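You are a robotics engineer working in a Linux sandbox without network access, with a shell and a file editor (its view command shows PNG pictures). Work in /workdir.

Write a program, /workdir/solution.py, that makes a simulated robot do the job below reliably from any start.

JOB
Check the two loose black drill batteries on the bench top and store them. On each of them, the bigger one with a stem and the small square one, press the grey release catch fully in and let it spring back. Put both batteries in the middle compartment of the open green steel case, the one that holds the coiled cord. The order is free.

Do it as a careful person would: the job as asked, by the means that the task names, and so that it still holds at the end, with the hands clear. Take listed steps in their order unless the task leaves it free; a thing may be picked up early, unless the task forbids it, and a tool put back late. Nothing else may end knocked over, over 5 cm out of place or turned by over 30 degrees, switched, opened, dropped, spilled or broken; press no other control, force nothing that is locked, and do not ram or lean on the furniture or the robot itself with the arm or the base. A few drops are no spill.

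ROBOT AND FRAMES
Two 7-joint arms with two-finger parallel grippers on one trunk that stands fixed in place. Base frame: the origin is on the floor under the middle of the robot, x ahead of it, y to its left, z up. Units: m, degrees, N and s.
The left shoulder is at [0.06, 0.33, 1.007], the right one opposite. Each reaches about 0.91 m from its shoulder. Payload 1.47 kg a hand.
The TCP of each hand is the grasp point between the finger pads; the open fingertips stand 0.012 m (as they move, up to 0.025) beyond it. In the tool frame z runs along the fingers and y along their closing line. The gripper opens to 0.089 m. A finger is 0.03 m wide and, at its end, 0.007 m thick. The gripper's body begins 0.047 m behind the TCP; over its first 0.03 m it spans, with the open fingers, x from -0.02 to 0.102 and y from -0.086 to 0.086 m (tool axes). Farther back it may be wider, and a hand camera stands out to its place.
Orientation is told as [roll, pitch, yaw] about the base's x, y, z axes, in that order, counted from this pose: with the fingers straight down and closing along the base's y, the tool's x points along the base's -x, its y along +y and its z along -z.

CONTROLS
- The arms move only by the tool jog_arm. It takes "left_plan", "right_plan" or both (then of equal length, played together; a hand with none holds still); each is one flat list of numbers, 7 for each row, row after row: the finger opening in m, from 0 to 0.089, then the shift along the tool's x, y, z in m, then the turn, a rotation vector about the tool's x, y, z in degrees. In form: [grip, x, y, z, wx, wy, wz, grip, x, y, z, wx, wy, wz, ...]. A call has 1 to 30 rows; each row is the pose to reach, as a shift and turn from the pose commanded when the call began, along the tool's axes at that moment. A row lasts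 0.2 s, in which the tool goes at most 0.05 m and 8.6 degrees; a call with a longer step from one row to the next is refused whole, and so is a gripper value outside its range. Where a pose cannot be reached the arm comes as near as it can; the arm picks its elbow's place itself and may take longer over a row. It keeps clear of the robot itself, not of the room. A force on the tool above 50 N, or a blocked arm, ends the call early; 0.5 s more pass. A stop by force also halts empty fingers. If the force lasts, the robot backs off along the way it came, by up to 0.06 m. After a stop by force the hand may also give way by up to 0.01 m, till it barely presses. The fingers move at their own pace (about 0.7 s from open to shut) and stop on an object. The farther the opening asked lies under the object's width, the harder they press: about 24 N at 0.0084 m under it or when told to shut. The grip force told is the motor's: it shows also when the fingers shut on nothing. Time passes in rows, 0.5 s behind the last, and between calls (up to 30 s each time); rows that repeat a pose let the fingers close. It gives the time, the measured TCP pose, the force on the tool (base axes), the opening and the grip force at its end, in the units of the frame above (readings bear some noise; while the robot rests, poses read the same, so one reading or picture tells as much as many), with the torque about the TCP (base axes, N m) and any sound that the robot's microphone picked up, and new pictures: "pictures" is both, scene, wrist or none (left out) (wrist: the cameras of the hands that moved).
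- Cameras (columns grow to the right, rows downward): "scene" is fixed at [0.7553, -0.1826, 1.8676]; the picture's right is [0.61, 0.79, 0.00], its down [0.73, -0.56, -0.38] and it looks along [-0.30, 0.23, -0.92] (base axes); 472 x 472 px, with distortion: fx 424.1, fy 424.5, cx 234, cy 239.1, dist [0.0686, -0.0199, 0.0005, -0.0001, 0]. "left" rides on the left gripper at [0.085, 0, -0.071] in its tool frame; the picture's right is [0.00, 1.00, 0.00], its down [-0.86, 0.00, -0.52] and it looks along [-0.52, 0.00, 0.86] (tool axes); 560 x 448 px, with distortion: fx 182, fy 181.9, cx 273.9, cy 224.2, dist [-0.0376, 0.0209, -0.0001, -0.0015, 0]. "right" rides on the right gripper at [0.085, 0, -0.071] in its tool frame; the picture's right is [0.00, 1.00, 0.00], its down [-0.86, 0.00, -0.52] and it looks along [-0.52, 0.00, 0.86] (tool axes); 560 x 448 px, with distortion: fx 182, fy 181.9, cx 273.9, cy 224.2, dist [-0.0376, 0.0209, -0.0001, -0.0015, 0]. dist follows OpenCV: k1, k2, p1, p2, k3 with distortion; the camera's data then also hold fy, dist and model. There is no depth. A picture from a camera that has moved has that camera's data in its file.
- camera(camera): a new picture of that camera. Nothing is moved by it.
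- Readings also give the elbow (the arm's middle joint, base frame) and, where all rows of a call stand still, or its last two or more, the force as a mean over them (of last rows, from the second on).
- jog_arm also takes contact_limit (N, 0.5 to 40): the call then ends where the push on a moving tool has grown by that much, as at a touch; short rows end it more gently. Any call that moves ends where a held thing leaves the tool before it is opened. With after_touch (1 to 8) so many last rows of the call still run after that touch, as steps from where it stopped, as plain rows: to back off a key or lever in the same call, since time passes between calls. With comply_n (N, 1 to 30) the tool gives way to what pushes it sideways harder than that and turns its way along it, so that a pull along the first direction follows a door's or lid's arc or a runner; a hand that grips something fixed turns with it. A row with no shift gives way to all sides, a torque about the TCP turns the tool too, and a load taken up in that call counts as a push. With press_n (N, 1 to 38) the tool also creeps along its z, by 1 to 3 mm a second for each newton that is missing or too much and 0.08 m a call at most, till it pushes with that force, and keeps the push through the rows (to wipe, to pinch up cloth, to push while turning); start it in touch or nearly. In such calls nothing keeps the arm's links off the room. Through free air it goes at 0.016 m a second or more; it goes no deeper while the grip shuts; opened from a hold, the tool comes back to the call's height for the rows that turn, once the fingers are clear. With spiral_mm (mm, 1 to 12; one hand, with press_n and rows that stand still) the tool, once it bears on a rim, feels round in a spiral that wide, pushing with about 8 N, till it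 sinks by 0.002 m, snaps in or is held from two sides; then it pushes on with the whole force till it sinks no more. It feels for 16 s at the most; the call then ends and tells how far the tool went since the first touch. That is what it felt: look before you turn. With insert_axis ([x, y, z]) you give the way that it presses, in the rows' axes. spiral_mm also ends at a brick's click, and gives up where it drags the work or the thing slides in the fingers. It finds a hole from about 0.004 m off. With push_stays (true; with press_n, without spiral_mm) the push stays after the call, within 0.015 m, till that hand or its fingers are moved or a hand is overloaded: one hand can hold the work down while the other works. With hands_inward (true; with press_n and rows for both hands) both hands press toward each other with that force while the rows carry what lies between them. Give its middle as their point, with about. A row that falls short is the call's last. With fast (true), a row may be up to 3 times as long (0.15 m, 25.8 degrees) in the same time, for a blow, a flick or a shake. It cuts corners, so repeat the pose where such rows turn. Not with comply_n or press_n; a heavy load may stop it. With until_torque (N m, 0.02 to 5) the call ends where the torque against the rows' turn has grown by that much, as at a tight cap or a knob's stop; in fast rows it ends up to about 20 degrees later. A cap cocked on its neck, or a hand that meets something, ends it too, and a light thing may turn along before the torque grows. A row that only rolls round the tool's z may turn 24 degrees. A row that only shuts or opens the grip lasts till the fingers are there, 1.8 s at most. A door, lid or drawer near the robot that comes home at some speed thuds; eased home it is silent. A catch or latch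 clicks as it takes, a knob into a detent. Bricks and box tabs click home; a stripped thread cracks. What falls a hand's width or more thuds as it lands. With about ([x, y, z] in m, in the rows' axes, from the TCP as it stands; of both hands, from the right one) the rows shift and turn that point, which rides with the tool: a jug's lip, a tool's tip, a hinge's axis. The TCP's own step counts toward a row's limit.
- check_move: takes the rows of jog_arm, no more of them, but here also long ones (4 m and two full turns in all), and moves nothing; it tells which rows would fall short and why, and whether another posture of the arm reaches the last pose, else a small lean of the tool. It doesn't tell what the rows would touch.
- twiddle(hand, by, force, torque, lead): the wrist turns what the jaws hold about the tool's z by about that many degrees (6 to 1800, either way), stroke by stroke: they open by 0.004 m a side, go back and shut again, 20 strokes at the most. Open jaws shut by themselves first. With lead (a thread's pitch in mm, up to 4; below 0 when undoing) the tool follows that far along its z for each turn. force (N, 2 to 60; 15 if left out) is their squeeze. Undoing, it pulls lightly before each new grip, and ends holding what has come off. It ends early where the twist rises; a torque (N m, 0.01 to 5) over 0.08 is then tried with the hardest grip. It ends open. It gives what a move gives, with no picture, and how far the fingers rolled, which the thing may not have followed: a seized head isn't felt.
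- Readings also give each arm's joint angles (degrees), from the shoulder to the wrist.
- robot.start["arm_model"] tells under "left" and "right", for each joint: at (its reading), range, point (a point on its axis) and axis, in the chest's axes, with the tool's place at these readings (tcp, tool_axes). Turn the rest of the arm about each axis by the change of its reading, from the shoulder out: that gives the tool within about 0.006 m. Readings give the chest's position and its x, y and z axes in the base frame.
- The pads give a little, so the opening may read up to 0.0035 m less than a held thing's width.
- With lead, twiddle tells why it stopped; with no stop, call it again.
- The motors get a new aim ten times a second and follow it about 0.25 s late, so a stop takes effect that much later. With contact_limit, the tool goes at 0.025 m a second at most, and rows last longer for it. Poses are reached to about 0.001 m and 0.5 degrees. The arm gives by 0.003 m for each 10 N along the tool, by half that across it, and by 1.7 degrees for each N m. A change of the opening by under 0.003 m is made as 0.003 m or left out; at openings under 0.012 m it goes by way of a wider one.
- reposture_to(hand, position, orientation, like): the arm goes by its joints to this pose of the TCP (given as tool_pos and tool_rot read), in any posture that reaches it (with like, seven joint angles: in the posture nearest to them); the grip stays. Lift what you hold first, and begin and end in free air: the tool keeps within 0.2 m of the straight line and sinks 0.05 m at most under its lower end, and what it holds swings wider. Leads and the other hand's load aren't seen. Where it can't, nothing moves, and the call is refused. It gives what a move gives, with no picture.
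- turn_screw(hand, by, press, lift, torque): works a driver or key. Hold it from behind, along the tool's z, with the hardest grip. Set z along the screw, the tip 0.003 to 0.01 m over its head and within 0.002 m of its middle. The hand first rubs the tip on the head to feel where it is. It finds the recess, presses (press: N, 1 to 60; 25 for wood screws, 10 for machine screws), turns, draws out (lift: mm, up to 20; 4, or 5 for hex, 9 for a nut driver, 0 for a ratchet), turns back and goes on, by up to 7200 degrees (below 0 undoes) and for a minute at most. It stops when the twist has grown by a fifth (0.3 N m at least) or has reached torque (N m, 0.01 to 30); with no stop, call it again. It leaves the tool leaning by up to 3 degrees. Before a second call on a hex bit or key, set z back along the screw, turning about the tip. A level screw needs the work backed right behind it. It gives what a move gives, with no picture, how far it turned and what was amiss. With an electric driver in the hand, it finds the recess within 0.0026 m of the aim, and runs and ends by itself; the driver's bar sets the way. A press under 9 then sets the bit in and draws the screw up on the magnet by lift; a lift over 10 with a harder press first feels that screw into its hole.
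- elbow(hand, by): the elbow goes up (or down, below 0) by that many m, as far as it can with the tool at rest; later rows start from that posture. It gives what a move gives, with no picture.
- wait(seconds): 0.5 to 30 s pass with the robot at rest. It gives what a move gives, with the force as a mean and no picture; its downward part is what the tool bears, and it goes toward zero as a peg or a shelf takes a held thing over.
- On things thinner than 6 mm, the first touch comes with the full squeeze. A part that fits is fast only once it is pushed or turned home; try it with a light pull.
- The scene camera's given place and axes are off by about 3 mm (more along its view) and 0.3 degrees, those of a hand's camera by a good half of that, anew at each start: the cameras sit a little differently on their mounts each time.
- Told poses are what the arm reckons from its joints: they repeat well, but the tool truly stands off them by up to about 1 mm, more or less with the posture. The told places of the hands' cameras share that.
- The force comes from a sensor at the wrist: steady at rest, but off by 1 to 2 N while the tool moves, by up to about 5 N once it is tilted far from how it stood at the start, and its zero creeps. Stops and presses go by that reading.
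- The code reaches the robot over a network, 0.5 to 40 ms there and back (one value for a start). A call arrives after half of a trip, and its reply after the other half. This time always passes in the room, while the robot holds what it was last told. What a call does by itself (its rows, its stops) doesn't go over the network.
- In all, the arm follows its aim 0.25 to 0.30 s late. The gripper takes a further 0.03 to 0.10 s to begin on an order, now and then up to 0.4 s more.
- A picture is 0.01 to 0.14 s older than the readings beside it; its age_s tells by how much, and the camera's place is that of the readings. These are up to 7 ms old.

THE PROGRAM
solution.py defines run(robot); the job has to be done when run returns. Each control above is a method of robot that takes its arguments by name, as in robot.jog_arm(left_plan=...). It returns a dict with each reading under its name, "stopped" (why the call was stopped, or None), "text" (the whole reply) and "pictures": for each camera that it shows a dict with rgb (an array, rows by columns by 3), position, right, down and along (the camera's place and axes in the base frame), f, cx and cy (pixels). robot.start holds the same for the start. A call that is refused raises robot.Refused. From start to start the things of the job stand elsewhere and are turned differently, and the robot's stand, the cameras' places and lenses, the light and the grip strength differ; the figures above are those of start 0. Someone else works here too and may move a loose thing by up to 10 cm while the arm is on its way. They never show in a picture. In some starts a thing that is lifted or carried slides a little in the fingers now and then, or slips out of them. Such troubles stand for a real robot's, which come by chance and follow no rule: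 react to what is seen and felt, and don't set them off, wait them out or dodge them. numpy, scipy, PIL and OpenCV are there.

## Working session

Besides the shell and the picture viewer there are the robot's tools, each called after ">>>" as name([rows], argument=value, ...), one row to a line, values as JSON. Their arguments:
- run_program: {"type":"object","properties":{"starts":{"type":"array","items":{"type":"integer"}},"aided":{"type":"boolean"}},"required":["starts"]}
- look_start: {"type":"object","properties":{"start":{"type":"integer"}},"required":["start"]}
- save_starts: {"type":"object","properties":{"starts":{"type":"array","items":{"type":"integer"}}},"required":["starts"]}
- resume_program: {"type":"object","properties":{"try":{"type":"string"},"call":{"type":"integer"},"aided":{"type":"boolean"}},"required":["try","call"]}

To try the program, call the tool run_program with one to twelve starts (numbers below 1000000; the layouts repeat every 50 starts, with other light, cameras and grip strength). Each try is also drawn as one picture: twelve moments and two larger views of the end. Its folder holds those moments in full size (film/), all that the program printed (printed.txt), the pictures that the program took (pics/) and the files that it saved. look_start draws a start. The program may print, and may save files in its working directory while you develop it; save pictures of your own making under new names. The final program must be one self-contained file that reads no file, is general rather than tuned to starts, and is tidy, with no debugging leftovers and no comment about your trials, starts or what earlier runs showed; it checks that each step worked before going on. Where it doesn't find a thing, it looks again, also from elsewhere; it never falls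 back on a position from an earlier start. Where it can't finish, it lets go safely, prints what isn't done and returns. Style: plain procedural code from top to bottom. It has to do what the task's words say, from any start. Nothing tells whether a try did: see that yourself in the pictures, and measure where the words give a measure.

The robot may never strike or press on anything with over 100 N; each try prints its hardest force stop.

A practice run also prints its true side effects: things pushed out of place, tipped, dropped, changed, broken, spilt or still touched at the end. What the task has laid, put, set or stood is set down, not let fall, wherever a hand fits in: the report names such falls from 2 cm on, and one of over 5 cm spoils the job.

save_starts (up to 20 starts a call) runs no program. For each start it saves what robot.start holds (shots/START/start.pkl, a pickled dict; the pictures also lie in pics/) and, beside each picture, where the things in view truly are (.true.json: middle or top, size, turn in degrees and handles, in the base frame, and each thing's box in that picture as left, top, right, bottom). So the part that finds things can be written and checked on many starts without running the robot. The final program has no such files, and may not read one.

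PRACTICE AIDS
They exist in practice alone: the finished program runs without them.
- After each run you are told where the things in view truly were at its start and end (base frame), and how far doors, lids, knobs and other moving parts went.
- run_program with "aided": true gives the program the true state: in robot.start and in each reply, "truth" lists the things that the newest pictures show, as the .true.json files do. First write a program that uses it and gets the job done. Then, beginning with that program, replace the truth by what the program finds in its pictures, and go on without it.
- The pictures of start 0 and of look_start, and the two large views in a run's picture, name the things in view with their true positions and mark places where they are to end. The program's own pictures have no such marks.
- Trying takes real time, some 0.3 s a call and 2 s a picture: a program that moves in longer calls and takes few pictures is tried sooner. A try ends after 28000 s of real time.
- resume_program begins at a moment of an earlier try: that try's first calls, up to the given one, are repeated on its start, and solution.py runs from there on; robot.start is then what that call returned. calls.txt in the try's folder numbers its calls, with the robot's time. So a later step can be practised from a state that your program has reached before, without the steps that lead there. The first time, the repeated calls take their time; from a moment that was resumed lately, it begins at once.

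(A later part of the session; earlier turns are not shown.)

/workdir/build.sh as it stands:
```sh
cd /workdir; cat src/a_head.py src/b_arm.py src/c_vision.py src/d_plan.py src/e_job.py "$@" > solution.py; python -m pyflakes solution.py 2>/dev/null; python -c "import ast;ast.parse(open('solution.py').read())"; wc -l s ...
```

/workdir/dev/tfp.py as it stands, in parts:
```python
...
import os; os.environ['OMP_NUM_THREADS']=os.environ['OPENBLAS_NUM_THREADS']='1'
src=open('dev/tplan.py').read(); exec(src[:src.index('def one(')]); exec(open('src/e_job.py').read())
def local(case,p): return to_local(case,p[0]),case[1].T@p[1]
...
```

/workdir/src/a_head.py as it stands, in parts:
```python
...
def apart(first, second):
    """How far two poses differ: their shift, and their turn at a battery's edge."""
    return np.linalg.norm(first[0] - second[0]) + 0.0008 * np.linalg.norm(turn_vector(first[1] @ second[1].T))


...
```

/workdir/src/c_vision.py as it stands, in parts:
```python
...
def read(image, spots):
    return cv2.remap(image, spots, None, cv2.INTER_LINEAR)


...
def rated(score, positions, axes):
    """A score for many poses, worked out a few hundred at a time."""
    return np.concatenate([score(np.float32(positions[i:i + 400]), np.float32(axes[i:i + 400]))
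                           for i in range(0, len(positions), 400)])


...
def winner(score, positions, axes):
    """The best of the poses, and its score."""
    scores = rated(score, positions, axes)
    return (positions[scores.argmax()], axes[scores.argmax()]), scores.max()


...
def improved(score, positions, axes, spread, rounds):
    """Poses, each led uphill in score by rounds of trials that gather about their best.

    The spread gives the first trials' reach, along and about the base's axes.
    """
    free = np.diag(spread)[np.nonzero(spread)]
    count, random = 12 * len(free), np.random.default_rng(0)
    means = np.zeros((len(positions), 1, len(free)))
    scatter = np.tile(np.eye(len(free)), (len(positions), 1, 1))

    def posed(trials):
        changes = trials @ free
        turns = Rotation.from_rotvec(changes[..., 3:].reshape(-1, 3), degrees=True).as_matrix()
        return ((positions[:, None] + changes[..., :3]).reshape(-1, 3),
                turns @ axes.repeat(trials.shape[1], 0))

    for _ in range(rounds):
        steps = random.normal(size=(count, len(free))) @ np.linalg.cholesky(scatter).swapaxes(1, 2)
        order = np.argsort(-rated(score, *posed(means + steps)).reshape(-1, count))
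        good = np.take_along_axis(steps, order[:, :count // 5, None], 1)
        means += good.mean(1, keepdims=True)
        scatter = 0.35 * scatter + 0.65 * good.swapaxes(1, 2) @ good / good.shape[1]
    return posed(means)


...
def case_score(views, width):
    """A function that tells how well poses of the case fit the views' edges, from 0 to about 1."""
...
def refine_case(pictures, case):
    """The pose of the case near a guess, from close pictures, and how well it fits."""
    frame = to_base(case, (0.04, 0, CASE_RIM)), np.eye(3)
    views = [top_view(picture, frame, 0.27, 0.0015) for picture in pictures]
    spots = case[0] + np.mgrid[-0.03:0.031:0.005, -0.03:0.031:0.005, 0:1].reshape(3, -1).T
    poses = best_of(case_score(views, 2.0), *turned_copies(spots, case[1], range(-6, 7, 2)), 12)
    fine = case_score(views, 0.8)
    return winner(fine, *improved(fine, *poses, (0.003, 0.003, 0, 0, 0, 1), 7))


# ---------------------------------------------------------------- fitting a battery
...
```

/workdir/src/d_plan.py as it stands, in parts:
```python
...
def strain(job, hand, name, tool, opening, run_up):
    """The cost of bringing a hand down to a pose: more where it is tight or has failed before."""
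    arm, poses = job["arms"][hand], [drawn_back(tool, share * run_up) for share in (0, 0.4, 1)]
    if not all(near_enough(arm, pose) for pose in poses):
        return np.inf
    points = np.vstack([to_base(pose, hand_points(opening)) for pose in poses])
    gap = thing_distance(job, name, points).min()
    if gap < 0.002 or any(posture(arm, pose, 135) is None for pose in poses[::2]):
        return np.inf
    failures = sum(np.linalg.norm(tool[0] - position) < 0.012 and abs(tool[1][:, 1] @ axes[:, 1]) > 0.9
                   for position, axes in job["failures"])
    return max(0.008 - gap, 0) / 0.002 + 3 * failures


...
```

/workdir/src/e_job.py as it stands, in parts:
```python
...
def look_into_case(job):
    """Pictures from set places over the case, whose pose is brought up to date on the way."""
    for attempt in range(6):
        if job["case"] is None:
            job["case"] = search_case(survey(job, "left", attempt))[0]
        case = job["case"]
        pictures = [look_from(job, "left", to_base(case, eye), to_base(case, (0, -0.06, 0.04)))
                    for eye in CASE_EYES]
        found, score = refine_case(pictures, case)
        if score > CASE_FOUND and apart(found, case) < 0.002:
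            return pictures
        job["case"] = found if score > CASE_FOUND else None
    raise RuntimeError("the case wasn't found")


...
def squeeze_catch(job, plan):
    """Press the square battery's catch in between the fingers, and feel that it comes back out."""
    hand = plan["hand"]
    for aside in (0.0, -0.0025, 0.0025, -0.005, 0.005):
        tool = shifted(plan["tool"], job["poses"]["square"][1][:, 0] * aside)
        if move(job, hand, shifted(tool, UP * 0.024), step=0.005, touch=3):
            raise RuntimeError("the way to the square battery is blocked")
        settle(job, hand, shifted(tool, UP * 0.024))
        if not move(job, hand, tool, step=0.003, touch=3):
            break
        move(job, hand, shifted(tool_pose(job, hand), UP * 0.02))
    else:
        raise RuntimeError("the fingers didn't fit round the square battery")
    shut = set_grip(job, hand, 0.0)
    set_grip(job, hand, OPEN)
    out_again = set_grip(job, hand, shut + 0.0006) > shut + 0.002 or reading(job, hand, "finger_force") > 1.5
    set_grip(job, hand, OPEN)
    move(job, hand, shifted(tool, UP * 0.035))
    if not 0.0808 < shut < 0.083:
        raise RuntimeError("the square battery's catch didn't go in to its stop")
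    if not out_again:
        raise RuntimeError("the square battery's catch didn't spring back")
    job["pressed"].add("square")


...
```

```bash
cd /workdir && python3 - <<'E'
def sub(path, old, new):
    s=open(path).read(); assert s.count(old)==1, (path, old); open(path,'w').write(s.replace(old,new))
C,J=('src/c_vision.py','src/e_job.py')
sub(C,'''    """The pose of the case near a guess, from close pictures, and how well it fits."""''',
'''    """The pose of the case near a guess, and its score; the guess stays if it fits about as well."""''')
sub(C,'''    fine = case_score(views, 0.8)
    return winner(fine, *improved(fine, *poses, (0.003, 0.003, 0, 0, 0, 1), 7))
''','''    fine = case_score(views, 0.8)
    found, score = winner(fine, *improved(fine, *poses, (0.003, 0.003, 0, 0, 0, 1), 7))
    return case if rated(fine, case[0][None], case[1][None])[0] > 0.95 * score else found, score
''')
sub(J,'apart(found, case) < 0.002:','apart(found, case) < 0.002 + 0.001 * attempt:')
sub(J,'"finger_force") > 1.5','"finger_force") > 0.9')
E
sed -n '/^def refine_case/,/^$/p' src/c_vision.py; for d in runs/016_*; do grep -h "find_on_bench\|find_in_case" $d/log.txt | sed 's/.* find_\(..\)[a-z_]* \(..\).*\]\], \(....\).*/\1\2\3/' | tr '\n' ' '; echo; done
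```

```text
def refine_case(pictures, case):
    """The pose of the case near a guess, and its score; the guess stays if it fits about as well."""
    frame = to_base(case, (0.04, 0, CASE_RIM)), np.eye(3)
    views = [top_view(picture, frame, 0.27, 0.0015) for picture in pictures]
    spots = case[0] + np.mgrid[-0.03:0.031:0.005, -0.03:0.031:0.005, 0:1].reshape(3, -1).T
    poses = best_of(case_score(views, 2.0), *turned_copies(spots, case[1], range(-6, 7, 2)), 12)
    fine = case_score(views, 0.8)
    found, score = winner(fine, *improved(fine, *poses, (0.003, 0.003, 0, 0, 0, 1), 7))
    return case if rated(fine, case[0][None], case[1][None])[0] > 0.95 * score else found, score

onst0.98 onsq1.04 onst0.96 onsq1.11 inst0.00 onst0.93 onsq1.22 inst0.92 onsq1.17 inst0.92 insq0.30 onsq1.21 inst0.91 insq1.19 
onst1.02 onsq1.10 onst1.01 onsq1.12 inst0.98 onsq1.12 inst0.98 insq0.24 onsq1.09 inst0.95 insq1.28 
onst1.00 onsq1.33 inst0.93 onsq1.29 inst0.92 insq0.19 onsq1.19 inst0.95 insq1.28 
onst1.05 onsq1.21 inst0.92 onsq1.21 inst0.92 onsq1.20 inst0.93 insq0.96 
onst0.99 onsq1.11 inst0.92 onsq1.12 inst0.91 onsq1.22 inst0.93 insq0.12 onsq1.08 inst0.91 insq1.26 
onst1.06 onsq1.26 inst0.78 onsq1.24 inst0.78 insq0.89 
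onst0.92 onsq1.15 inst0.93 onsq1.15 inst0.97 insq1.16 
onst0.93 onsq1.06 inst0.01 onst1.00 onsq1.05 inst0.87 onsq1.03 inst0.88 insq0.11 onsq0.99 inst0.85 insq1.11 
onst1.02 onsq1.13 onst0.98 onsq1.14 inst0.83 onsq1.14 inst0.84 insq0.92 
onst1.04 onsq1.22 onst1.05 onsq1.21 onst0.98 onsq1.22 inst0.88 onsq1.19 inst0.88 insq1.13 
onst0.99 onsq1.24 inst0.89 onsq1.28 inst0.88 insq1.10 
onst1.07 onsq1.22 inst0.84 onsq1.23 inst0.86 insq1.16 
```

View /workdir/runs/016_start7721/film.png

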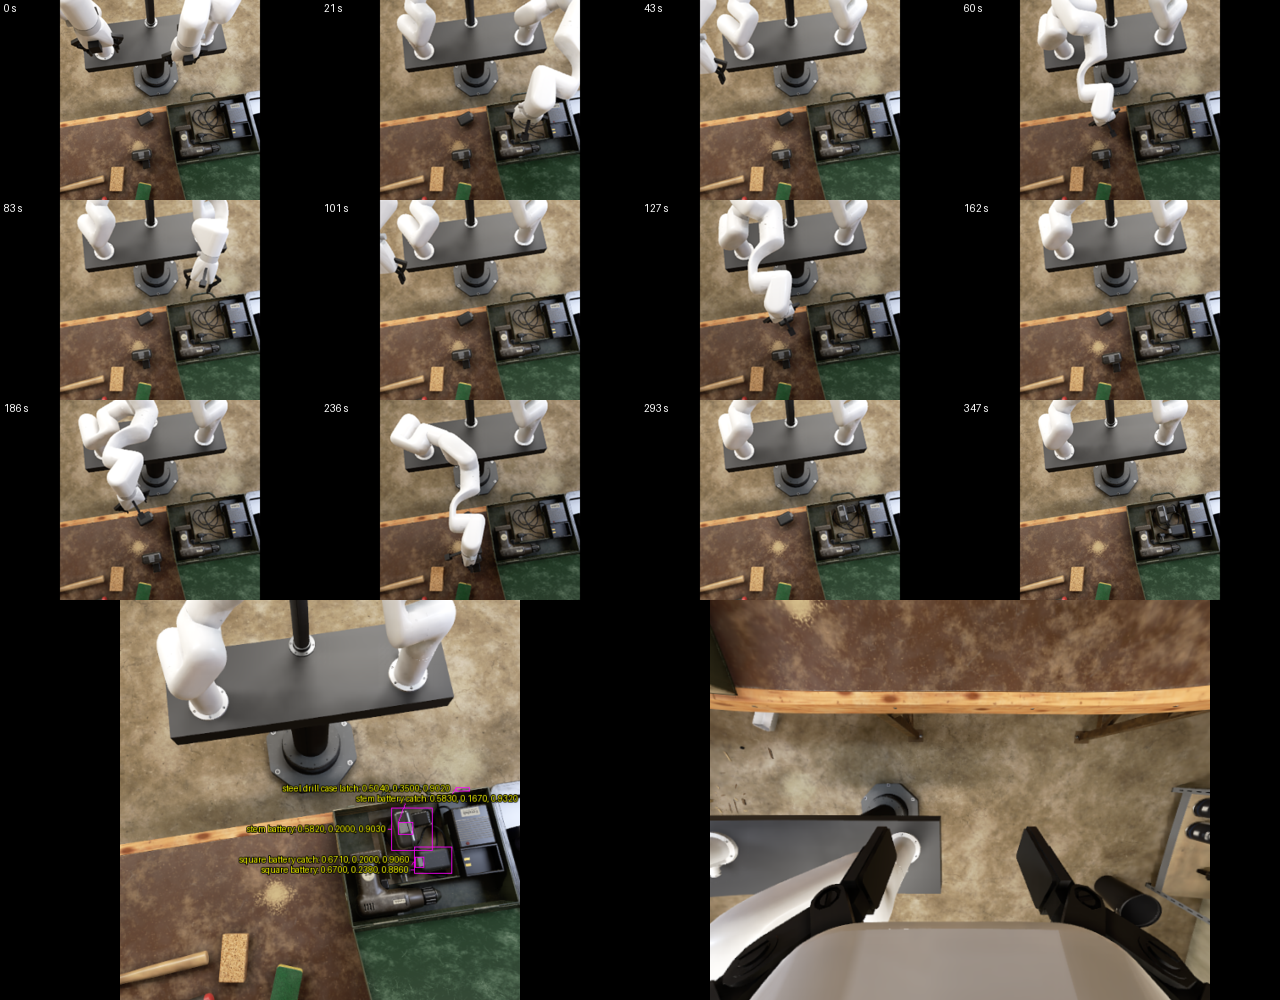

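```bash
cd /workdir && python3 - <<'E'
p='src/c_vision.py'; s=open(p).read()
old='''    return case if rated(fine, case[0][None], case[1][None])[0] > 0.95 * score else found, score
'''
s=s.replace(old,'''    stays = rated(fine, case[0][None], case[1][None])[0] > 0.95 * score
    return (case if stays else found), score
''')
open(p,'w').write(s)
E
sh build.sh dev/trace.py && python3 -c "import ast;ast.parse(open('solution.py').read())"
```

```text
1504 solution.py
```

>>> run_program(starts=[12226,20001,31005,42007,53008,64009,75010,86011,97012,108013])

```text
start 12226: the program ran to its end; ended at 201 s after 141 calls; force stops 0; side effects: none; picture: runs/017_start12226/film.png
truly, at the start (base frame, m): stem battery catch middle [0.63, -0.21, 0.921], turned to -0.0 degrees (shut 0.0, open 7.0); stem battery middle [0.657, -0.21, 0.886], turned -90.0 degrees; steel case middle bay top [0.517, 0.155, 0.854], turned -90.0 degrees; square battery catch middle [0.488, -0.389, 0.891], turned to -0.0 degrees (shut 0.0, open 7.0); square battery middle [0.449, -0.389, 0.873], turned 179.0 degrees; steel drill case latch middle [0.404, 0.0, 0.902], turned to 172.0 degrees (shut 0.0, open 172.0); steel case handle middle [0.379, 0.147, 0.897], turned to 28.2 degrees (shut 0.0, open 85.0); box charger cord middle [0.515, 0.175, 0.871]; box charger plug middle [0.596, 0.105, 0.871], turned -174.0 degrees; old cordless drill trigger middle [0.613, 0.054, 0.883], slid to -0.0 (shut 0.0, open 0.008); steel drill case latch middle [0.404, 0.3, 0.902], turned to 172.0 degrees (shut 0.0, open 172.0); steel drill case middle [0.556, 0.15, 0.896], turned -90.0 degrees; old cordless drill middle [0.606, 0.055, 0.883], turned 90.0 degrees; box charger middle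 [0.538, 0.292, 0.903], turned -90.0 degrees; old cordless drill chuck middle [0.658, 0.162, 0.882], turned to 0.4 degrees (shut 0.0, open 360.0); steel drill case lid middle [0.784, 0.15, 1.06], turned to 121.0 degrees (shut 0.0, open 121.0)
truly, at the end (base frame, m): stem battery catch middle [0.482, 0.108, 0.931], turned to -0.0 degrees (shut 0.0, open 7.0); stem battery middle [0.479, 0.14, 0.901], turned 5.0 degrees; steel case middle bay top [0.517, 0.155, 0.854], turned -90.0 degrees; square battery catch middle [0.547, 0.233, 0.906], turned to -0.0 degrees (shut 0.0, open 7.0); square battery middle [0.547, 0.194, 0.888], turned -89.0 degrees; steel drill case latch middle [0.404, 0.3, 0.902], turned to 172.0 degrees (shut 0.0, open 172.0); box charger middle [0.538, 0.292, 0.903], turned -90.0 degrees; moulded drill case middle [0.571, 0.664, 0.877], turned -90.0 degrees; compact drill trigger middle [0.627, 0.472, 0.905], slid to -0.0 (shut 0.0, open 0.008)
truly, parts that move: stem battery catch turns from 0 (shut) to 7 (open) degrees: -0 at the start, -0 to 7 on the way, -0 at the end; square battery catch turns from 0 (shut) to 7 (open) degrees: -0 at the start, -0 to 7 on the way, -0 at the end; steel drill case latch turns from 0 (shut) to 172 (open) degrees: 172 at the start, 172 to 172 on the way, 172 at the end; steel case handle turns from 0 (shut) to 85 (open) degrees: 28.2 at the start, 28.2 to 28.5 on the way, 28.5 at the end; old cordless drill trigger slides from 0 (shut) to 8 (open) mm: -0 at the start, -0 to -0 on the way, -0 at the end; steel drill case latch turns from 0 (shut) to 172 (open) degrees: 172 at the start, 172 to 172 on the way, 172 at the end; old cordless drill chuck turns from 0 (shut) to 360 (open) degrees: 0.4 at the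 start, 0.4 to 0.4 on the way, 0.4 at the end; steel drill case lid turns from 0 (shut) to 121 (open) degrees: 121 at the start, 121 to 121 on the way, 121 at the end
Both catches are pressed and both batteries are stored.

start 20001: the program ran to its end; ended at 388 s after 253 calls; force stops 0; side effects: none; picture: runs/017_start20001/film.png
truly, at the start (base frame, m): stem battery catch middle [0.58, -0.21, 0.921], turned to -0.0 degrees (shut 0.0, open 7.0); stem battery middle [0.607, -0.21, 0.886], turned -90.0 degrees; steel case middle bay top [0.467, 0.155, 0.854], turned -90.0 degrees; square battery catch middle [0.42, -0.324, 0.891], turned to -0.0 degrees (shut 0.0, open 7.0); square battery middle [0.44, -0.29, 0.873], turned 59.0 degrees; steel drill case latch middle [0.354, 0.0, 0.902], turned to 172.0 degrees (shut 0.0, open 172.0); steel case handle middle [0.329, 0.147, 0.897], turned to 28.2 degrees (shut 0.0, open 85.0); old cordless drill trigger middle [0.563, 0.054, 0.883], slid to -0.0 (shut 0.0, open 0.008); old cordless drill middle [0.556, 0.055, 0.883], turned 90.0 degrees; box charger plug middle [0.546, 0.105, 0.871], turned -174.0 degrees; box charger cord middle [0.465, 0.175, 0.871]; steel drill case middle [0.506, 0.15, 0.896], turned -90.0 degrees; old cordless drill chuck middle [0.608, 0.162, 0.882], turned to 0.4 degrees (shut 0.0, open 360.0); steel drill case lid middle [0.734, 0.15, 1.06], turned to 121.0 degrees (shut 0.0, open 121.0); steel drill case latch middle [0.354, 0.3, 0.902], turned to 172.0 degrees (shut 0.0, open 172.0); box charger middle [0.488, 0.292, 0.903], turned -90.0 degrees
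truly, at the end (base frame, m): stem battery catch middle [0.432, 0.106, 0.931], turned to -0.0 degrees (shut 0.0, open 7.0); stem battery middle [0.429, 0.137, 0.9], turned 4.0 degrees; steel case middle bay top [0.467, 0.155, 0.854], turned -90.0 degrees; square battery catch middle [0.488, 0.233, 0.903], turned to -0.0 degrees (shut 0.0, open 7.0); square battery middle [0.49, 0.192, 0.887], turned -90.0 degrees; steel drill case latch middle [0.354, 0.3, 0.902], turned to 172.0 degrees (shut 0.0, open 172.0); moulded drill case middle [0.521, 0.664, 0.877], turned -90.0 degrees; box charger middle [0.488, 0.292, 0.903], turned -90.0 degrees; compact drill middle [0.561, 0.473, 0.905], turned 90.0 degrees
truly, parts that move: stem battery catch turns from 0 (shut) to 7 (open) degrees: -0 at the start, -0 to 7 on the way, -0 at the end; square battery catch turns from 0 (shut) to 7 (open) degrees: -0 at the start, -0 to 7 on the way, -0 at the end; steel drill case latch turns from 0 (shut) to 172 (open) degrees: 172 at the start, 172 to 172 on the way, 172 at the end; steel case handle turns from 0 (shut) to 85 (open) degrees: 28.2 at the start, 28.2 to 28.5 on the way, 28.5 at the end; old cordless drill trigger slides from 0 (shut) to 8 (open) mm: -0 at the start, -0 to -0 on the way, -0 at the end; old cordless drill chuck turns from 0 (shut) to 360 (open) degrees: 0.4 at the start, 0.4 to 0.4 on the way, 0.4 at the end; steel drill case lid turns from 0 (shut) to 121 (open) degrees: 121 at the start, 121 to 121 on the way, 121 at the end; steel drill case latch turns from 0 (shut) to 172 (open) degrees: 172 at the start, 172 to 172 on the way, 172 at the end
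Setback: the square battery isn't where it was
Setback: stopped in row 5 (right hand): the held thing left the tool; the c
Setback: stopped in row 13 (right hand): the held thing left the tool; the 
Setback: stopped in row 5 (left hand): the held thing left the tool; the co
Both catches are pressed and both batteries are stored.

start 31005: the program ran to its end; ended at 249 s after 171 calls; force stops 0; side effects: none; picture: runs/017_start31005/film.png
truly, at the start (base frame, m): stem battery catch middle [0.63, -0.16, 0.921], turned to -0.0 degrees (shut 0.0, open 7.0); stem battery middle [0.657, -0.16, 0.886], turned -90.0 degrees; steel case middle bay top [0.517, 0.205, 0.854], turned -90.0 degrees; square battery catch middle [0.415, -0.229, 0.891], turned to -0.0 degrees (shut 0.0, open 7.0); square battery middle [0.451, -0.244, 0.873], turned -23.0 degrees; steel drill case latch middle [0.404, 0.05, 0.902], turned to 172.0 degrees (shut 0.0, open 172.0); steel case handle middle [0.379, 0.197, 0.897], turned to 28.2 degrees (shut 0.0, open 85.0); box charger cord middle [0.515, 0.225, 0.871]; box charger plug middle [0.596, 0.155, 0.871], turned -174.0 degrees; old cordless drill trigger middle [0.613, 0.104, 0.883], slid to -0.0 (shut 0.0, open 0.008); steel drill case middle [0.556, 0.2, 0.896], turned -90.0 degrees; old cordless drill middle [0.606, 0.105, 0.883], turned 90.0 degrees; steel drill case latch middle [0.404, 0.35, 0.902], turned to 172.0 degrees (shut 0.0, open 172.0); box charger middle [0.538, 0.342, 0.903], turned -90.0 degrees; old cordless drill chuck middle [0.658, 0.212, 0.882], turned to 0.4 degrees (shut 0.0, open 360.0); steel drill case lid middle [0.784, 0.2, 1.06], turned to 121.0 degrees (shut 0.0, open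 121.0)
truly, at the end (base frame, m): stem battery catch middle [0.484, 0.155, 0.932], turned to -0.0 degrees (shut 0.0, open 7.0); stem battery middle [0.485, 0.185, 0.899], turned 0.0 degrees; steel case middle bay top [0.517, 0.205, 0.854], turned -90.0 degrees; square battery catch middle [0.547, 0.281, 0.9], turned to -0.0 degrees (shut 0.0, open 7.0); square battery middle [0.547, 0.241, 0.885], turned -89.0 degrees; steel drill case latch middle [0.404, 0.35, 0.902], turned to 172.0 degrees (shut 0.0, open 172.0); box charger middle [0.538, 0.342, 0.903], turned -90.0 degrees; steel case handle middle [0.379, 0.197, 0.897], turned to 28.5 degrees (shut 0.0, open 85.0); compact drill middle [0.611, 0.523, 0.905], turned 90.0 degrees
truly, parts that move: stem battery catch turns from 0 (shut) to 7 (open) degrees: -0 at the start, -0 to 7 on the way, -0 at the end; square battery catch turns from 0 (shut) to 7 (open) degrees: -0 at the start, -0 to 7 on the way, -0 at the end; steel drill case latch turns from 0 (shut) to 172 (open) degrees: 172 at the start, 172 to 172 on the way, 172 at the end; steel case handle turns from 0 (shut) to 85 (open) degrees: 28.2 at the start, 28.2 to 28.5 on the way, 28.5 at the end; old cordless drill trigger slides from 0 (shut) to 8 (open) mm: -0 at the start, -0 to -0 on the way, -0 at the end; steel drill case latch turns from 0 (shut) to 172 (open) degrees: 172 at the start, 172 to 172 on the way, 172 at the end; old cordless drill chuck turns from 0 (shut) to 360 (open) degrees: 0.4 at the start, 0.4 to 0.4 on the way, 0.4 at the end; steel drill case lid turns from 0 (shut) to 121 (open) degrees: 121 at the start, 121 to 121 on the way, 121 at the end
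Setback: stopped in row 6 (left hand): the held thing left the tool; the co
Both catches are pressed and both batteries are stored.

start 42007: the program ran to its end; ended at 251 s after 172 calls; force stops 0; side effects: none; picture: runs/017_start42007/film.png
truly, at the start (base frame, m): stem battery catch middle [0.58, -0.21, 0.921], turned to -0.0 degrees (shut 0.0, open 7.0); stem battery middle [0.607, -0.21, 0.886], turned -90.0 degrees; steel case middle bay top [0.467, 0.155, 0.854], turned -90.0 degrees; square battery catch middle [0.453, -0.316, 0.891], turned to -0.0 degrees (shut 0.0, open 7.0); square battery middle [0.441, -0.279, 0.873], turned 108.0 degrees; steel drill case lid middle [0.734, 0.15, 1.06], turned to 121.0 degrees (shut 0.0, open 121.0); old cordless drill trigger middle [0.563, 0.054, 0.883], slid to -0.0 (shut 0.0, open 0.008); old cordless drill middle [0.556, 0.055, 0.883], turned 90.0 degrees; box charger plug middle [0.545, 0.105, 0.871], turned -174.0 degrees; old cordless drill chuck middle [0.608, 0.162, 0.882], turned to 0.4 degrees (shut 0.0, open 360.0); steel drill case latch middle [0.354, 0.0, 0.902], turned to 172.0 degrees (shut 0.0, open 172.0); box charger cord middle [0.465, 0.175, 0.871]; steel drill case middle [0.506, 0.15, 0.896], turned -90.0 degrees; steel case handle middle [0.329, 0.147, 0.897], turned to 28.2 degrees (shut 0.0, open 85.0); box charger middle [0.487, 0.292, 0.903], turned -90.0 degrees; steel drill case latch middle [0.354, 0.3, 0.902], turned to 172.0 degrees (shut 0.0, open 172.0)
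truly, at the end (base frame, m): stem battery catch middle [0.432, 0.106, 0.932], turned to -0.0 degrees (shut 0.0, open 7.0); stem battery middle [0.433, 0.137, 0.9], turned -1.0 degrees; steel case middle bay top [0.467, 0.155, 0.854], turned -90.0 degrees; square battery catch middle [0.499, 0.229, 0.9], turned to -0.0 degrees (shut 0.0, open 7.0); square battery middle [0.499, 0.188, 0.885], turned -90.0 degrees; steel drill case latch middle [0.354, 0.3, 0.902], turned to 172.0 degrees (shut 0.0, open 172.0); compact drill trigger middle [0.577, 0.472, 0.905], slid to -0.0 (shut 0.0, open 0.008); moulded drill case middle [0.521, 0.664, 0.877], turned -90.0 degrees; box charger middle [0.487, 0.292, 0.903], turned -90.0 degrees; compact drill middle [0.561, 0.473, 0.905], turned 90.0 degrees; compact drill chuck middle [0.622, 0.58, 0.905], turned to 0.0 degrees (shut 0.0, open 360.0)
truly, parts that move: stem battery catch turns from 0 (shut) to 7 (open) degrees: -0 at the start, -0 to 7 on the way, -0 at the end; square battery catch turns from 0 (shut) to 7 (open) degrees: -0 at the start, -0 to 7 on the way, -0 at the end; steel drill case lid turns from 0 (shut) to 121 (open) degrees: 121 at the start, 121 to 121 on the way, 121 at the end; old cordless drill trigger slides from 0 (shut) to 8 (open) mm: -0 at the start, -0 to -0 on the way, -0 at the end; old cordless drill chuck turns from 0 (shut) to 360 (open) degrees: 0.4 at the start, 0.4 to 0.4 on the way, 0.4 at the end; steel drill case latch turns from 0 (shut) to 172 (open) degrees: 172 at the start, 172 to 172 on the way, 172 at the end; steel case handle turns from 0 (shut) to 85 (open) degrees: 28.2 at the start, 28.2 to 28.5 on the way, 28.5 at the end; steel drill case latch turns from 0 (shut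) to 172 (open) degrees: 172 at the start, 172 to 172 on the way, 172 at the end
Setback: the square battery isn't where it was
Both catches are pressed and both batteries are stored.

start 53008: the program ran to its end; ended at 242 s after 170 calls; force stops 0; side effects: none; picture: runs/017_start53008/film.png
truly, at the start (base frame, m): stem battery catch middle [0.63, -0.21, 0.921], turned to -0.0 degrees (shut 0.0, open 7.0); stem battery middle [0.657, -0.21, 0.886], turned -90.0 degrees; steel case middle bay top [0.517, 0.155, 0.854], turned -90.0 degrees; square battery catch middle [0.417, -0.219, 0.891], turned to -0.0 degrees (shut 0.0, open 7.0); square battery middle [0.451, -0.239, 0.873], turned -31.0 degrees; steel drill case latch middle [0.404, 0.0, 0.902], turned to 172.0 degrees (shut 0.0, open 172.0); steel case handle middle [0.379, 0.147, 0.897], turned to 28.2 degrees (shut 0.0, open 85.0); box charger cord middle [0.515, 0.175, 0.871]; steel drill case latch middle [0.404, 0.3, 0.902], turned to 172.0 degrees (shut 0.0, open 172.0); box charger plug middle [0.596, 0.105, 0.871], turned -174.0 degrees; steel drill case middle [0.556, 0.15, 0.896], turned -90.0 degrees; old cordless drill trigger middle [0.613, 0.054, 0.883], slid to -0.0 (shut 0.0, open 0.008); old cordless drill middle [0.606, 0.055, 0.883], turned 90.0 degrees; box charger middle [0.538, 0.292, 0.903], turned -90.0 degrees
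truly, at the end (base frame, m): stem battery catch middle [0.482, 0.109, 0.932], turned to -0.0 degrees (shut 0.0, open 7.0); stem battery middle [0.482, 0.14, 0.9], turned 0.0 degrees; steel case middle bay top [0.517, 0.155, 0.854], turned -90.0 degrees; square battery catch middle [0.556, 0.155, 0.907], turned to -0.0 degrees (shut 0.0, open 7.0); square battery middle [0.554, 0.192, 0.885], turned 91.0 degrees; steel drill case latch middle [0.404, 0.3, 0.902], turned to 172.0 degrees (shut 0.0, open 172.0); box charger middle [0.538, 0.292, 0.903], turned -90.0 degrees; moulded drill case middle [0.571, 0.664, 0.877], turned -90.0 degrees; compact drill trigger middle [0.627, 0.472, 0.905], slid to -0.0 (shut 0.0, open 0.008)
truly, parts that move: stem battery catch turns from 0 (shut) to 7 (open) degrees: -0 at the start, -0 to 7 on the way, -0 at the end; square battery catch turns from 0 (shut) to 7 (open) degrees: -0 at the start, -0 to 7 on the way, -0 at the end; steel drill case latch turns from 0 (shut) to 172 (open) degrees: 172 at the start, 172 to 172 on the way, 172 at the end; steel case handle turns from 0 (shut) to 85 (open) degrees: 28.2 at the start, 28.2 to 28.4 on the way, 28.4 at the end; steel drill case latch turns from 0 (shut) to 172 (open) degrees: 172 at the start, 172 to 172 on the way, 172 at the end; old cordless drill trigger slides from 0 (shut) to 8 (open) mm: -0 at the start, -0 to -0 on the way, -0 at the end; steel drill case latch turns from 0 (shut) to 172 (open) degrees: 172 at the start, 172 to 172 on the way, 172 at the end; compact drill trigger slides from 0 (shut) to 8 (open) mm: -0 at the start, -0 to -0 on the way, -0 at the end
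Setback: the square battery isn't where it was
Both catches are pressed and both batteries are stored.

start 64009: the program ran to its end; ended at 244 s after 174 calls; force stops 0; side effects: none; picture: runs/017_start64009/film.png
truly, at the start (base frame, m): stem battery catch middle [0.58, -0.21, 0.921], turned to -0.0 degrees (shut 0.0, open 7.0); stem battery middle [0.607, -0.21, 0.886], turned -90.0 degrees; steel case middle bay top [0.467, 0.155, 0.854], turned -90.0 degrees; square battery catch middle [0.526, -0.354, 0.891], turned to -0.0 degrees (shut 0.0, open 7.0); square battery middle [0.537, -0.392, 0.873], turned -74.0 degrees; steel drill case latch middle [0.354, 0.0, 0.902], turned to 172.0 degrees (shut 0.0, open 172.0); steel case handle middle [0.329, 0.147, 0.897], turned to 28.2 degrees (shut 0.0, open 85.0); box charger cord middle [0.465, 0.175, 0.871]; old cordless drill trigger middle [0.563, 0.054, 0.883], slid to -0.0 (shut 0.0, open 0.008); box charger plug middle [0.545, 0.105, 0.871], turned -174.0 degrees; old cordless drill middle [0.556, 0.055, 0.883], turned 90.0 degrees; steel drill case latch middle [0.354, 0.3, 0.902], turned to 172.0 degrees (shut 0.0, open 172.0); steel drill case middle [0.506, 0.15, 0.896], turned -90.0 degrees; box charger middle [0.487, 0.292, 0.903], turned -90.0 degrees; old cordless drill chuck middle [0.608, 0.162, 0.882], turned to 0.4 degrees (shut 0.0, open 360.0); steel drill case lid middle [0.734, 0.15, 1.06], turned to 121.0 degrees (shut 0.0, open 121.0)
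truly, at the end (base frame, m): stem battery catch middle [0.43, 0.105, 0.932], turned to -0.0 degrees (shut 0.0, open 7.0); stem battery middle [0.431, 0.136, 0.899], turned -1.0 degrees; steel case middle bay top [0.467, 0.155, 0.854], turned -90.0 degrees; square battery catch middle [0.497, 0.231, 0.9], turned to -0.0 degrees (shut 0.0, open 7.0); square battery middle [0.497, 0.19, 0.885], turned -90.0 degrees; steel drill case latch middle [0.354, 0.3, 0.902], turned to 172.0 degrees (shut 0.0, open 172.0); compact drill trigger middle [0.577, 0.472, 0.905], slid to -0.0 (shut 0.0, open 0.008); moulded drill case middle [0.521, 0.664, 0.877], turned -90.0 degrees; box charger middle [0.487, 0.292, 0.903], turned -90.0 degrees; compact drill middle [0.561, 0.473, 0.905], turned 90.0 degrees; compact drill chuck middle [0.622, 0.58, 0.905], turned to 0.0 degrees (shut 0.0, open 360.0)
truly, parts that move: stem battery catch turns from 0 (shut) to 7 (open) degrees: -0 at the start, -0 to 7 on the way, -0 at the end; square battery catch turns from 0 (shut) to 7 (open) degrees: -0 at the start, -0 to 7 on the way, -0 at the end; steel drill case latch turns from 0 (shut) to 172 (open) degrees: 172 at the start, 172 to 172 on the way, 172 at the end; steel case handle turns from 0 (shut) to 85 (open) degrees: 28.2 at the start, 28.2 to 28.4 on the way, 28.4 at the end; old cordless drill trigger slides from 0 (shut) to 8 (open) mm: -0 at the start, -0 to -0 on the way, -0 at the end; steel drill case latch turns from 0 (shut) to 172 (open) degrees: 172 at the start, 172 to 172 on the way, 172 at the end; old cordless drill chuck turns from 0 (shut) to 360 (open) degrees: 0.4 at the start, 0.4 to 0.4 on the way, 0.4 at the end; steel drill case lid turns from 0 (shut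) to 121 (open) degrees: 121 at the start, 121 to 121 on the way, 121 at the end
Setback: the square battery isn't where it was
Both catches are pressed and both batteries are stored.

start 75010: the program ran to its end; ended at 191 s after 128 calls; force stops 0; side effects: none; picture: runs/017_start75010/film.png
truly, at the start (base frame, m): stem battery catch middle [0.58, -0.21, 0.921], turned to -0.0 degrees (shut 0.0, open 7.0); stem battery middle [0.607, -0.21, 0.886], turned -90.0 degrees; steel case middle bay top [0.467, 0.155, 0.854], turned -90.0 degrees; square battery catch middle [0.393, -0.313, 0.891], turned to -0.0 degrees (shut 0.0, open 7.0); square battery middle [0.432, -0.308, 0.873], turned 7.0 degrees; steel drill case latch middle [0.354, 0.0, 0.902], turned to 172.0 degrees (shut 0.0, open 172.0); steel case handle middle [0.329, 0.147, 0.897], turned to 28.2 degrees (shut 0.0, open 85.0); box charger cord middle [0.465, 0.175, 0.871]; old cordless drill trigger middle [0.563, 0.054, 0.883], slid to -0.0 (shut 0.0, open 0.008); box charger plug middle [0.545, 0.105, 0.871], turned -174.0 degrees; old cordless drill middle [0.556, 0.055, 0.883], turned 90.0 degrees; steel drill case middle [0.506, 0.15, 0.896], turned -90.0 degrees; steel drill case latch middle [0.354, 0.3, 0.902], turned to 172.0 degrees (shut 0.0, open 172.0); box charger middle [0.487, 0.292, 0.903], turned -90.0 degrees
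truly, at the end (base frame, m): stem battery catch middle [0.428, 0.107, 0.932], turned to -0.0 degrees (shut 0.0, open 7.0); stem battery middle [0.427, 0.138, 0.9], turned 3.0 degrees; steel case middle bay top [0.467, 0.155, 0.854], turned -90.0 degrees; square battery catch middle [0.491, 0.153, 0.908], turned to -0.0 degrees (shut 0.0, open 7.0); square battery middle [0.492, 0.191, 0.887], turned 90.0 degrees; steel drill case latch middle [0.354, 0.3, 0.902], turned to 172.0 degrees (shut 0.0, open 172.0); box charger middle [0.487, 0.292, 0.903], turned -90.0 degrees; moulded drill case middle [0.521, 0.664, 0.877], turned -90.0 degrees; compact drill middle [0.561, 0.473, 0.905], turned 90.0 degrees
truly, parts that move: stem battery catch turns from 0 (shut) to 7 (open) degrees: -0 at the start, -0 to 7 on the way, -0 at the end; square battery catch turns from 0 (shut) to 7 (open) degrees: -0 at the start, -0 to 7 on the way, -0 at the end; steel drill case latch turns from 0 (shut) to 172 (open) degrees: 172 at the start, 172 to 172 on the way, 172 at the end; steel case handle turns from 0 (shut) to 85 (open) degrees: 28.2 at the start, 28.2 to 28.4 on the way, 28.4 at the end; old cordless drill trigger slides from 0 (shut) to 8 (open) mm: -0 at the start, -0 to -0 on the way, -0 at the end; steel drill case latch turns from 0 (shut) to 172 (open) degrees: 172 at the start, 172 to 172 on the way, 172 at the end; steel drill case latch turns from 0 (shut) to 172 (open) degrees: 172 at the start, 172 to 172 on the way, 172 at the end; compact drill trigger slides from 0 (shut) to 8 (open) mm: -0 at the start, -0 to -0 on the way, -0 at the end
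Both catches are pressed and both batteries are stored.

start 86011: the program ran to its end; ended at 193 s after 131 calls; force stops 0; side effects: none; picture: runs/017_start86011/film.png
truly, at the start (base frame, m): stem battery catch middle [0.58, -0.26, 0.921], turned to -0.0 degrees (shut 0.0, open 7.0); stem battery middle [0.607, -0.26, 0.886], turned -90.0 degrees; steel case middle bay top [0.467, 0.105, 0.854], turned -90.0 degrees; square battery catch middle [0.479, -0.254, 0.891], turned to -0.0 degrees (shut 0.0, open 7.0); square battery middle [0.454, -0.224, 0.873], turned 130.0 degrees; steel drill case latch middle [0.354, -0.05, 0.902], turned to 172.0 degrees (shut 0.0, open 172.0); steel case handle middle [0.329, 0.097, 0.897], turned to 28.2 degrees (shut 0.0, open 85.0); box charger cord middle [0.465, 0.125, 0.871]; box charger plug middle [0.546, 0.055, 0.871], turned -174.0 degrees; old cordless drill trigger middle [0.563, 0.004, 0.883], slid to -0.0 (shut 0.0, open 0.008); steel drill case middle [0.506, 0.1, 0.896], turned -90.0 degrees; old cordless drill middle [0.556, 0.005, 0.883], turned 90.0 degrees; steel drill case latch middle [0.354, 0.25, 0.902], turned to 172.0 degrees (shut 0.0, open 172.0); box charger middle [0.488, 0.242, 0.903], turned -90.0 degrees; steel drill case lid middle [0.734, 0.1, 1.06], turned to 121.0 degrees (shut 0.0, open 121.0); old cordless drill chuck middle [0.608, 0.112, 0.882], turned to 0.4 degrees (shut 0.0, open 360.0)
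truly, at the end (base frame, m): stem battery catch middle [0.432, 0.057, 0.931], turned to -0.0 degrees (shut 0.0, open 7.0); stem battery middle [0.429, 0.089, 0.9], turned 4.0 degrees; steel case middle bay top [0.467, 0.105, 0.854], turned -90.0 degrees; square battery catch middle [0.504, 0.183, 0.905], turned to -0.0 degrees (shut 0.0, open 7.0); square battery middle [0.503, 0.143, 0.887], turned -90.0 degrees; moulded drill case middle [0.521, 0.614, 0.877], turned -90.0 degrees; steel drill case latch middle [0.354, 0.25, 0.902], turned to 172.0 degrees (shut 0.0, open 172.0); rounded charger middle [0.547, 0.677, 0.908], turned -90.0 degrees; compact drill trigger middle [0.577, 0.422, 0.905], slid to -0.0 (shut 0.0, open 0.008); compact drill middle [0.561, 0.423, 0.905], turned 90.0 degrees; box charger middle [0.488, 0.242, 0.903], turned -90.0 degrees
truly, parts that move: stem battery catch turns from 0 (shut) to 7 (open) degrees: -0 at the start, -0 to 7 on the way, -0 at the end; square battery catch turns from 0 (shut) to 7 (open) degrees: -0 at the start, -0 to 7 on the way, -0 at the end; steel drill case latch turns from 0 (shut) to 172 (open) degrees: 172 at the start, 172 to 172 on the way, 172 at the end; steel case handle turns from 0 (shut) to 85 (open) degrees: 28.2 at the start, 28.2 to 28.5 on the way, 28.5 at the end; old cordless drill trigger slides from 0 (shut) to 8 (open) mm: -0 at the start, -0 to -0 on the way, -0 at the end; steel drill case latch turns from 0 (shut) to 172 (open) degrees: 172 at the start, 172 to 172 on the way, 172 at the end; steel drill case lid turns from 0 (shut) to 121 (open) degrees: 121 at the start, 121 to 121 on the way, 121 at the end; old cordless drill chuck turns from 0 (shut) to 360 (open) degrees: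 0.4 at the start, 0.4 to 0.4 on the way, 0.4 at the end
Both catches are pressed and both batteries are stored.

start 97012: the program ran to its end; ended at 196 s after 132 calls; force stops 0; side effects: none; picture: runs/017_start97012/film.png
truly, at the start (base frame, m): stem battery catch middle [0.58, -0.16, 0.921], turned to -0.0 degrees (shut 0.0, open 7.0); stem battery middle [0.607, -0.16, 0.886], turned -90.0 degrees; steel case middle bay top [0.467, 0.205, 0.854], turned -90.0 degrees; square battery catch middle [0.399, -0.323, 0.891], turned to -0.0 degrees (shut 0.0, open 7.0); square battery middle [0.423, -0.354, 0.873], turned -53.0 degrees; steel drill case latch middle [0.354, 0.05, 0.902], turned to 172.0 degrees (shut 0.0, open 172.0); steel case handle middle [0.329, 0.197, 0.897], turned to 28.2 degrees (shut 0.0, open 85.0); old cordless drill trigger middle [0.563, 0.104, 0.883], slid to -0.0 (shut 0.0, open 0.008); old cordless drill middle [0.556, 0.105, 0.883], turned 90.0 degrees; box charger cord middle [0.465, 0.225, 0.871]; box charger plug middle [0.546, 0.155, 0.871], turned -174.0 degrees; steel drill case middle [0.506, 0.2, 0.896], turned -90.0 degrees; steel drill case latch middle [0.354, 0.35, 0.902], turned to 172.0 degrees (shut 0.0, open 172.0)
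truly, at the end (base frame, m): stem battery catch middle [0.429, 0.161, 0.932], turned to -0.0 degrees (shut 0.0, open 7.0); stem battery middle [0.429, 0.192, 0.9], turned 0.0 degrees; steel case middle bay top [0.467, 0.205, 0.854], turned -90.0 degrees; square battery catch middle [0.495, 0.208, 0.907], turned to -0.0 degrees (shut 0.0, open 7.0); square battery middle [0.494, 0.245, 0.885], turned 91.0 degrees; steel drill case latch middle [0.354, 0.35, 0.902], turned to 172.0 degrees (shut 0.0, open 172.0); box charger middle [0.488, 0.342, 0.903], turned -90.0 degrees; compact drill middle [0.561, 0.523, 0.905], turned 90.0 degrees; moulded drill case middle [0.521, 0.714, 0.877], turned -90.0 degrees; steel case handle middle [0.329, 0.197, 0.897], turned to 28.5 degrees (shut 0.0, open 85.0)
truly, parts that move: stem battery catch turns from 0 (shut) to 7 (open) degrees: -0 at the start, -0 to 7 on the way, -0 at the end; square battery catch turns from 0 (shut) to 7 (open) degrees: -0 at the start, -0 to 7 on the way, -0 at the end; steel drill case latch turns from 0 (shut) to 172 (open) degrees: 172 at the start, 172 to 172 on the way, 172 at the end; steel case handle turns from 0 (shut) to 85 (open) degrees: 28.2 at the start, 28.2 to 28.5 on the way, 28.5 at the end; old cordless drill trigger slides from 0 (shut) to 8 (open) mm: -0 at the start, -0 to -0 on the way, -0 at the end; steel drill case latch turns from 0 (shut) to 172 (open) degrees: 172 at the start, 172 to 172 on the way, 172 at the end; steel drill case latch turns from 0 (shut) to 172 (open) degrees: 172 at the start, 172 to 172 on the way, 172 at the end; compact drill trigger slides from 0 (shut) to 8 (open) mm: -0 at the start, -0 to -0 on the way, -0 at the end
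Both catches are pressed and both batteries are stored.

start 108013: the program ran to its end; ended at 188 s after 129 calls; force stops 0; side effects: none; picture: runs/017_start108013/film.png
truly, at the start (base frame, m): stem battery catch middle [0.58, -0.11, 0.921], turned to -0.0 degrees (shut 0.0, open 7.0); stem battery middle [0.607, -0.11, 0.886], turned -90.0 degrees; steel case middle bay top [0.467, 0.255, 0.854], turned -90.0 degrees; square battery catch middle [0.562, -0.231, 0.891], turned to -0.0 degrees (shut 0.0, open 7.0); square battery middle [0.536, -0.26, 0.873], turned -132.0 degrees; steel drill case latch middle [0.354, 0.1, 0.902], turned to 172.0 degrees (shut 0.0, open 172.0); steel case handle middle [0.329, 0.247, 0.897], turned to 28.2 degrees (shut 0.0, open 85.0); old cordless drill trigger middle [0.563, 0.154, 0.883], slid to -0.0 (shut 0.0, open 0.008); old cordless drill middle [0.556, 0.155, 0.883], turned 90.0 degrees; box charger plug middle [0.546, 0.205, 0.871], turned -174.0 degrees; box charger cord middle [0.465, 0.275, 0.871]; steel drill case middle [0.506, 0.25, 0.896], turned -90.0 degrees; steel drill case lid middle [0.734, 0.25, 1.06], turned to 121.0 degrees (shut 0.0, open 121.0); old cordless drill chuck middle [0.608, 0.262, 0.882], turned to 0.4 degrees (shut 0.0, open 360.0); steel drill case latch middle [0.354, 0.4, 0.902], turned to 172.0 degrees (shut 0.0, open 172.0); box charger middle [0.488, 0.392, 0.903], turned -90.0 degrees
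truly, at the end (base frame, m): stem battery catch middle [0.428, 0.207, 0.931], turned to -0.0 degrees (shut 0.0, open 7.0); stem battery middle [0.425, 0.238, 0.9], turned 4.0 degrees; steel case middle bay top [0.467, 0.255, 0.854], turned -90.0 degrees; square battery catch middle [0.495, 0.332, 0.904], turned to -0.0 degrees (shut 0.0, open 7.0); square battery middle [0.495, 0.292, 0.888], turned -90.0 degrees; steel drill case latch middle [0.354, 0.4, 0.902], turned to 172.0 degrees (shut 0.0, open 172.0); box charger middle [0.488, 0.392, 0.903], turned -90.0 degrees; steel case handle middle [0.329, 0.247, 0.897], turned to 28.5 degrees (shut 0.0, open 85.0); compact drill middle [0.561, 0.573, 0.905], turned 90.0 degrees; box charger cord middle [0.465, 0.273, 0.865]; steel drill case middle [0.506, 0.25, 0.896], turned -90.0 degrees
truly, parts that move: stem battery catch turns from 0 (shut) to 7 (open) degrees: -0 at the start, -0 to 7 on the way, -0 at the end; square battery catch turns from 0 (shut) to 7 (open) degrees: -0 at the start, -0 to 7 on the way, -0 at the end; steel drill case latch turns from 0 (shut) to 172 (open) degrees: 172 at the start, 172 to 172 on the way, 172 at the end; steel case handle turns from 0 (shut) to 85 (open) degrees: 28.2 at the start, 28.2 to 28.5 on the way, 28.5 at the end; old cordless drill trigger slides from 0 (shut) to 8 (open) mm: -0 at the start, -0 to -0 on the way, -0 at the end; steel drill case lid turns from 0 (shut) to 121 (open) degrees: 121 at the start, 121 to 121 on the way, 121 at the end; old cordless drill chuck turns from 0 (shut) to 360 (open) degrees: 0.4 at the start, 0.4 to 0.4 on the way, 0.4 at the end; steel drill case latch turns from 0 (shut) to 172 (open) degrees: 172 at the start,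 172 to 172 on the way, 172 at the end
Both catches are pressed and both batteries are stored.
```

```bash
cd /workdir && python3 - <<'E'
p='src/c_vision.py'; s=open(p).read()
s=s.replace('rounds of trials that gather','rounds of samples that gather').replace("the first trials' reach","the first samples' reach").replace('trials','samples')
open(p,'w').write(s)
p='src/d_plan.py'; s=open(p).read()
s=s.replace('more where it is tight or has failed before."""','more where it is tight or has led to a setback."""')
open(p,'w').write(s)
E
sh build.sh && cp solution.py dev/final_candidate.py && python3 -c "import solution" && awk 'length > 110' solution.py | wc -l; grep -n -i "trial\|debug\|open(\|pickle\|truth\|sleep" solution.py; grep -n "print(" solution.py; grep -n "^ *#" solution.py | cut -c1-120 | head -40
```

```text
1452 solution.py
0
1430:            print(f"Setback: {trouble}")
1451:        print(f"Stopped: {trouble}")
1452:    print("; ".join(left_to_do(job)) or "Both catches are pressed and both batteries are stored.")
21:# A finger's thickness at several distances from its tip.
27:# A battery is a set of rounded boxes (middle, half size, edge radius) in its own
28:# frame, whose z points up while it lies ready for the press.
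43:# The middle of each battery's bulk, and the radius of the balls that fill it.
47:# The case's frame has its origin on the floor of the middle compartment, x toward
48:# the lid. Its solid parts are boxes (low corner, high corner).
70:# Where each battery lies best in the middle compartment: off the plug's end of the cord.
73:# The least scores at which a thing counts as found in pictures, and at which the search ends at once.
77:# How far the fingertips may reach below a battery's top (each with a cost), and beside its middle.
80:# Plans have costs: under the first a plan is taken at once, over the second never.
85:# Where a hand's camera stands for a look at the bench, into the case (in its frame)
86:# and at a battery on the bench (from its middle).
93:# ---------------------------------------------------------------- geometry
154:# ---------------------------------------------------------------- shapes
258:# ---------------------------------------------------------------- arm kinematics
333:# ---------------------------------------------------------------- moving
455:# ---------------------------------------------------------------- pictures
613:# ---------------------------------------------------------------- finding the case
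672:# ---------------------------------------------------------------- fitting a battery
907:# ---------------------------------------------------------------- planning
1126:# ---------------------------------------------------------------- looking
1242:# ---------------------------------------------------------------- the steps of the job
```

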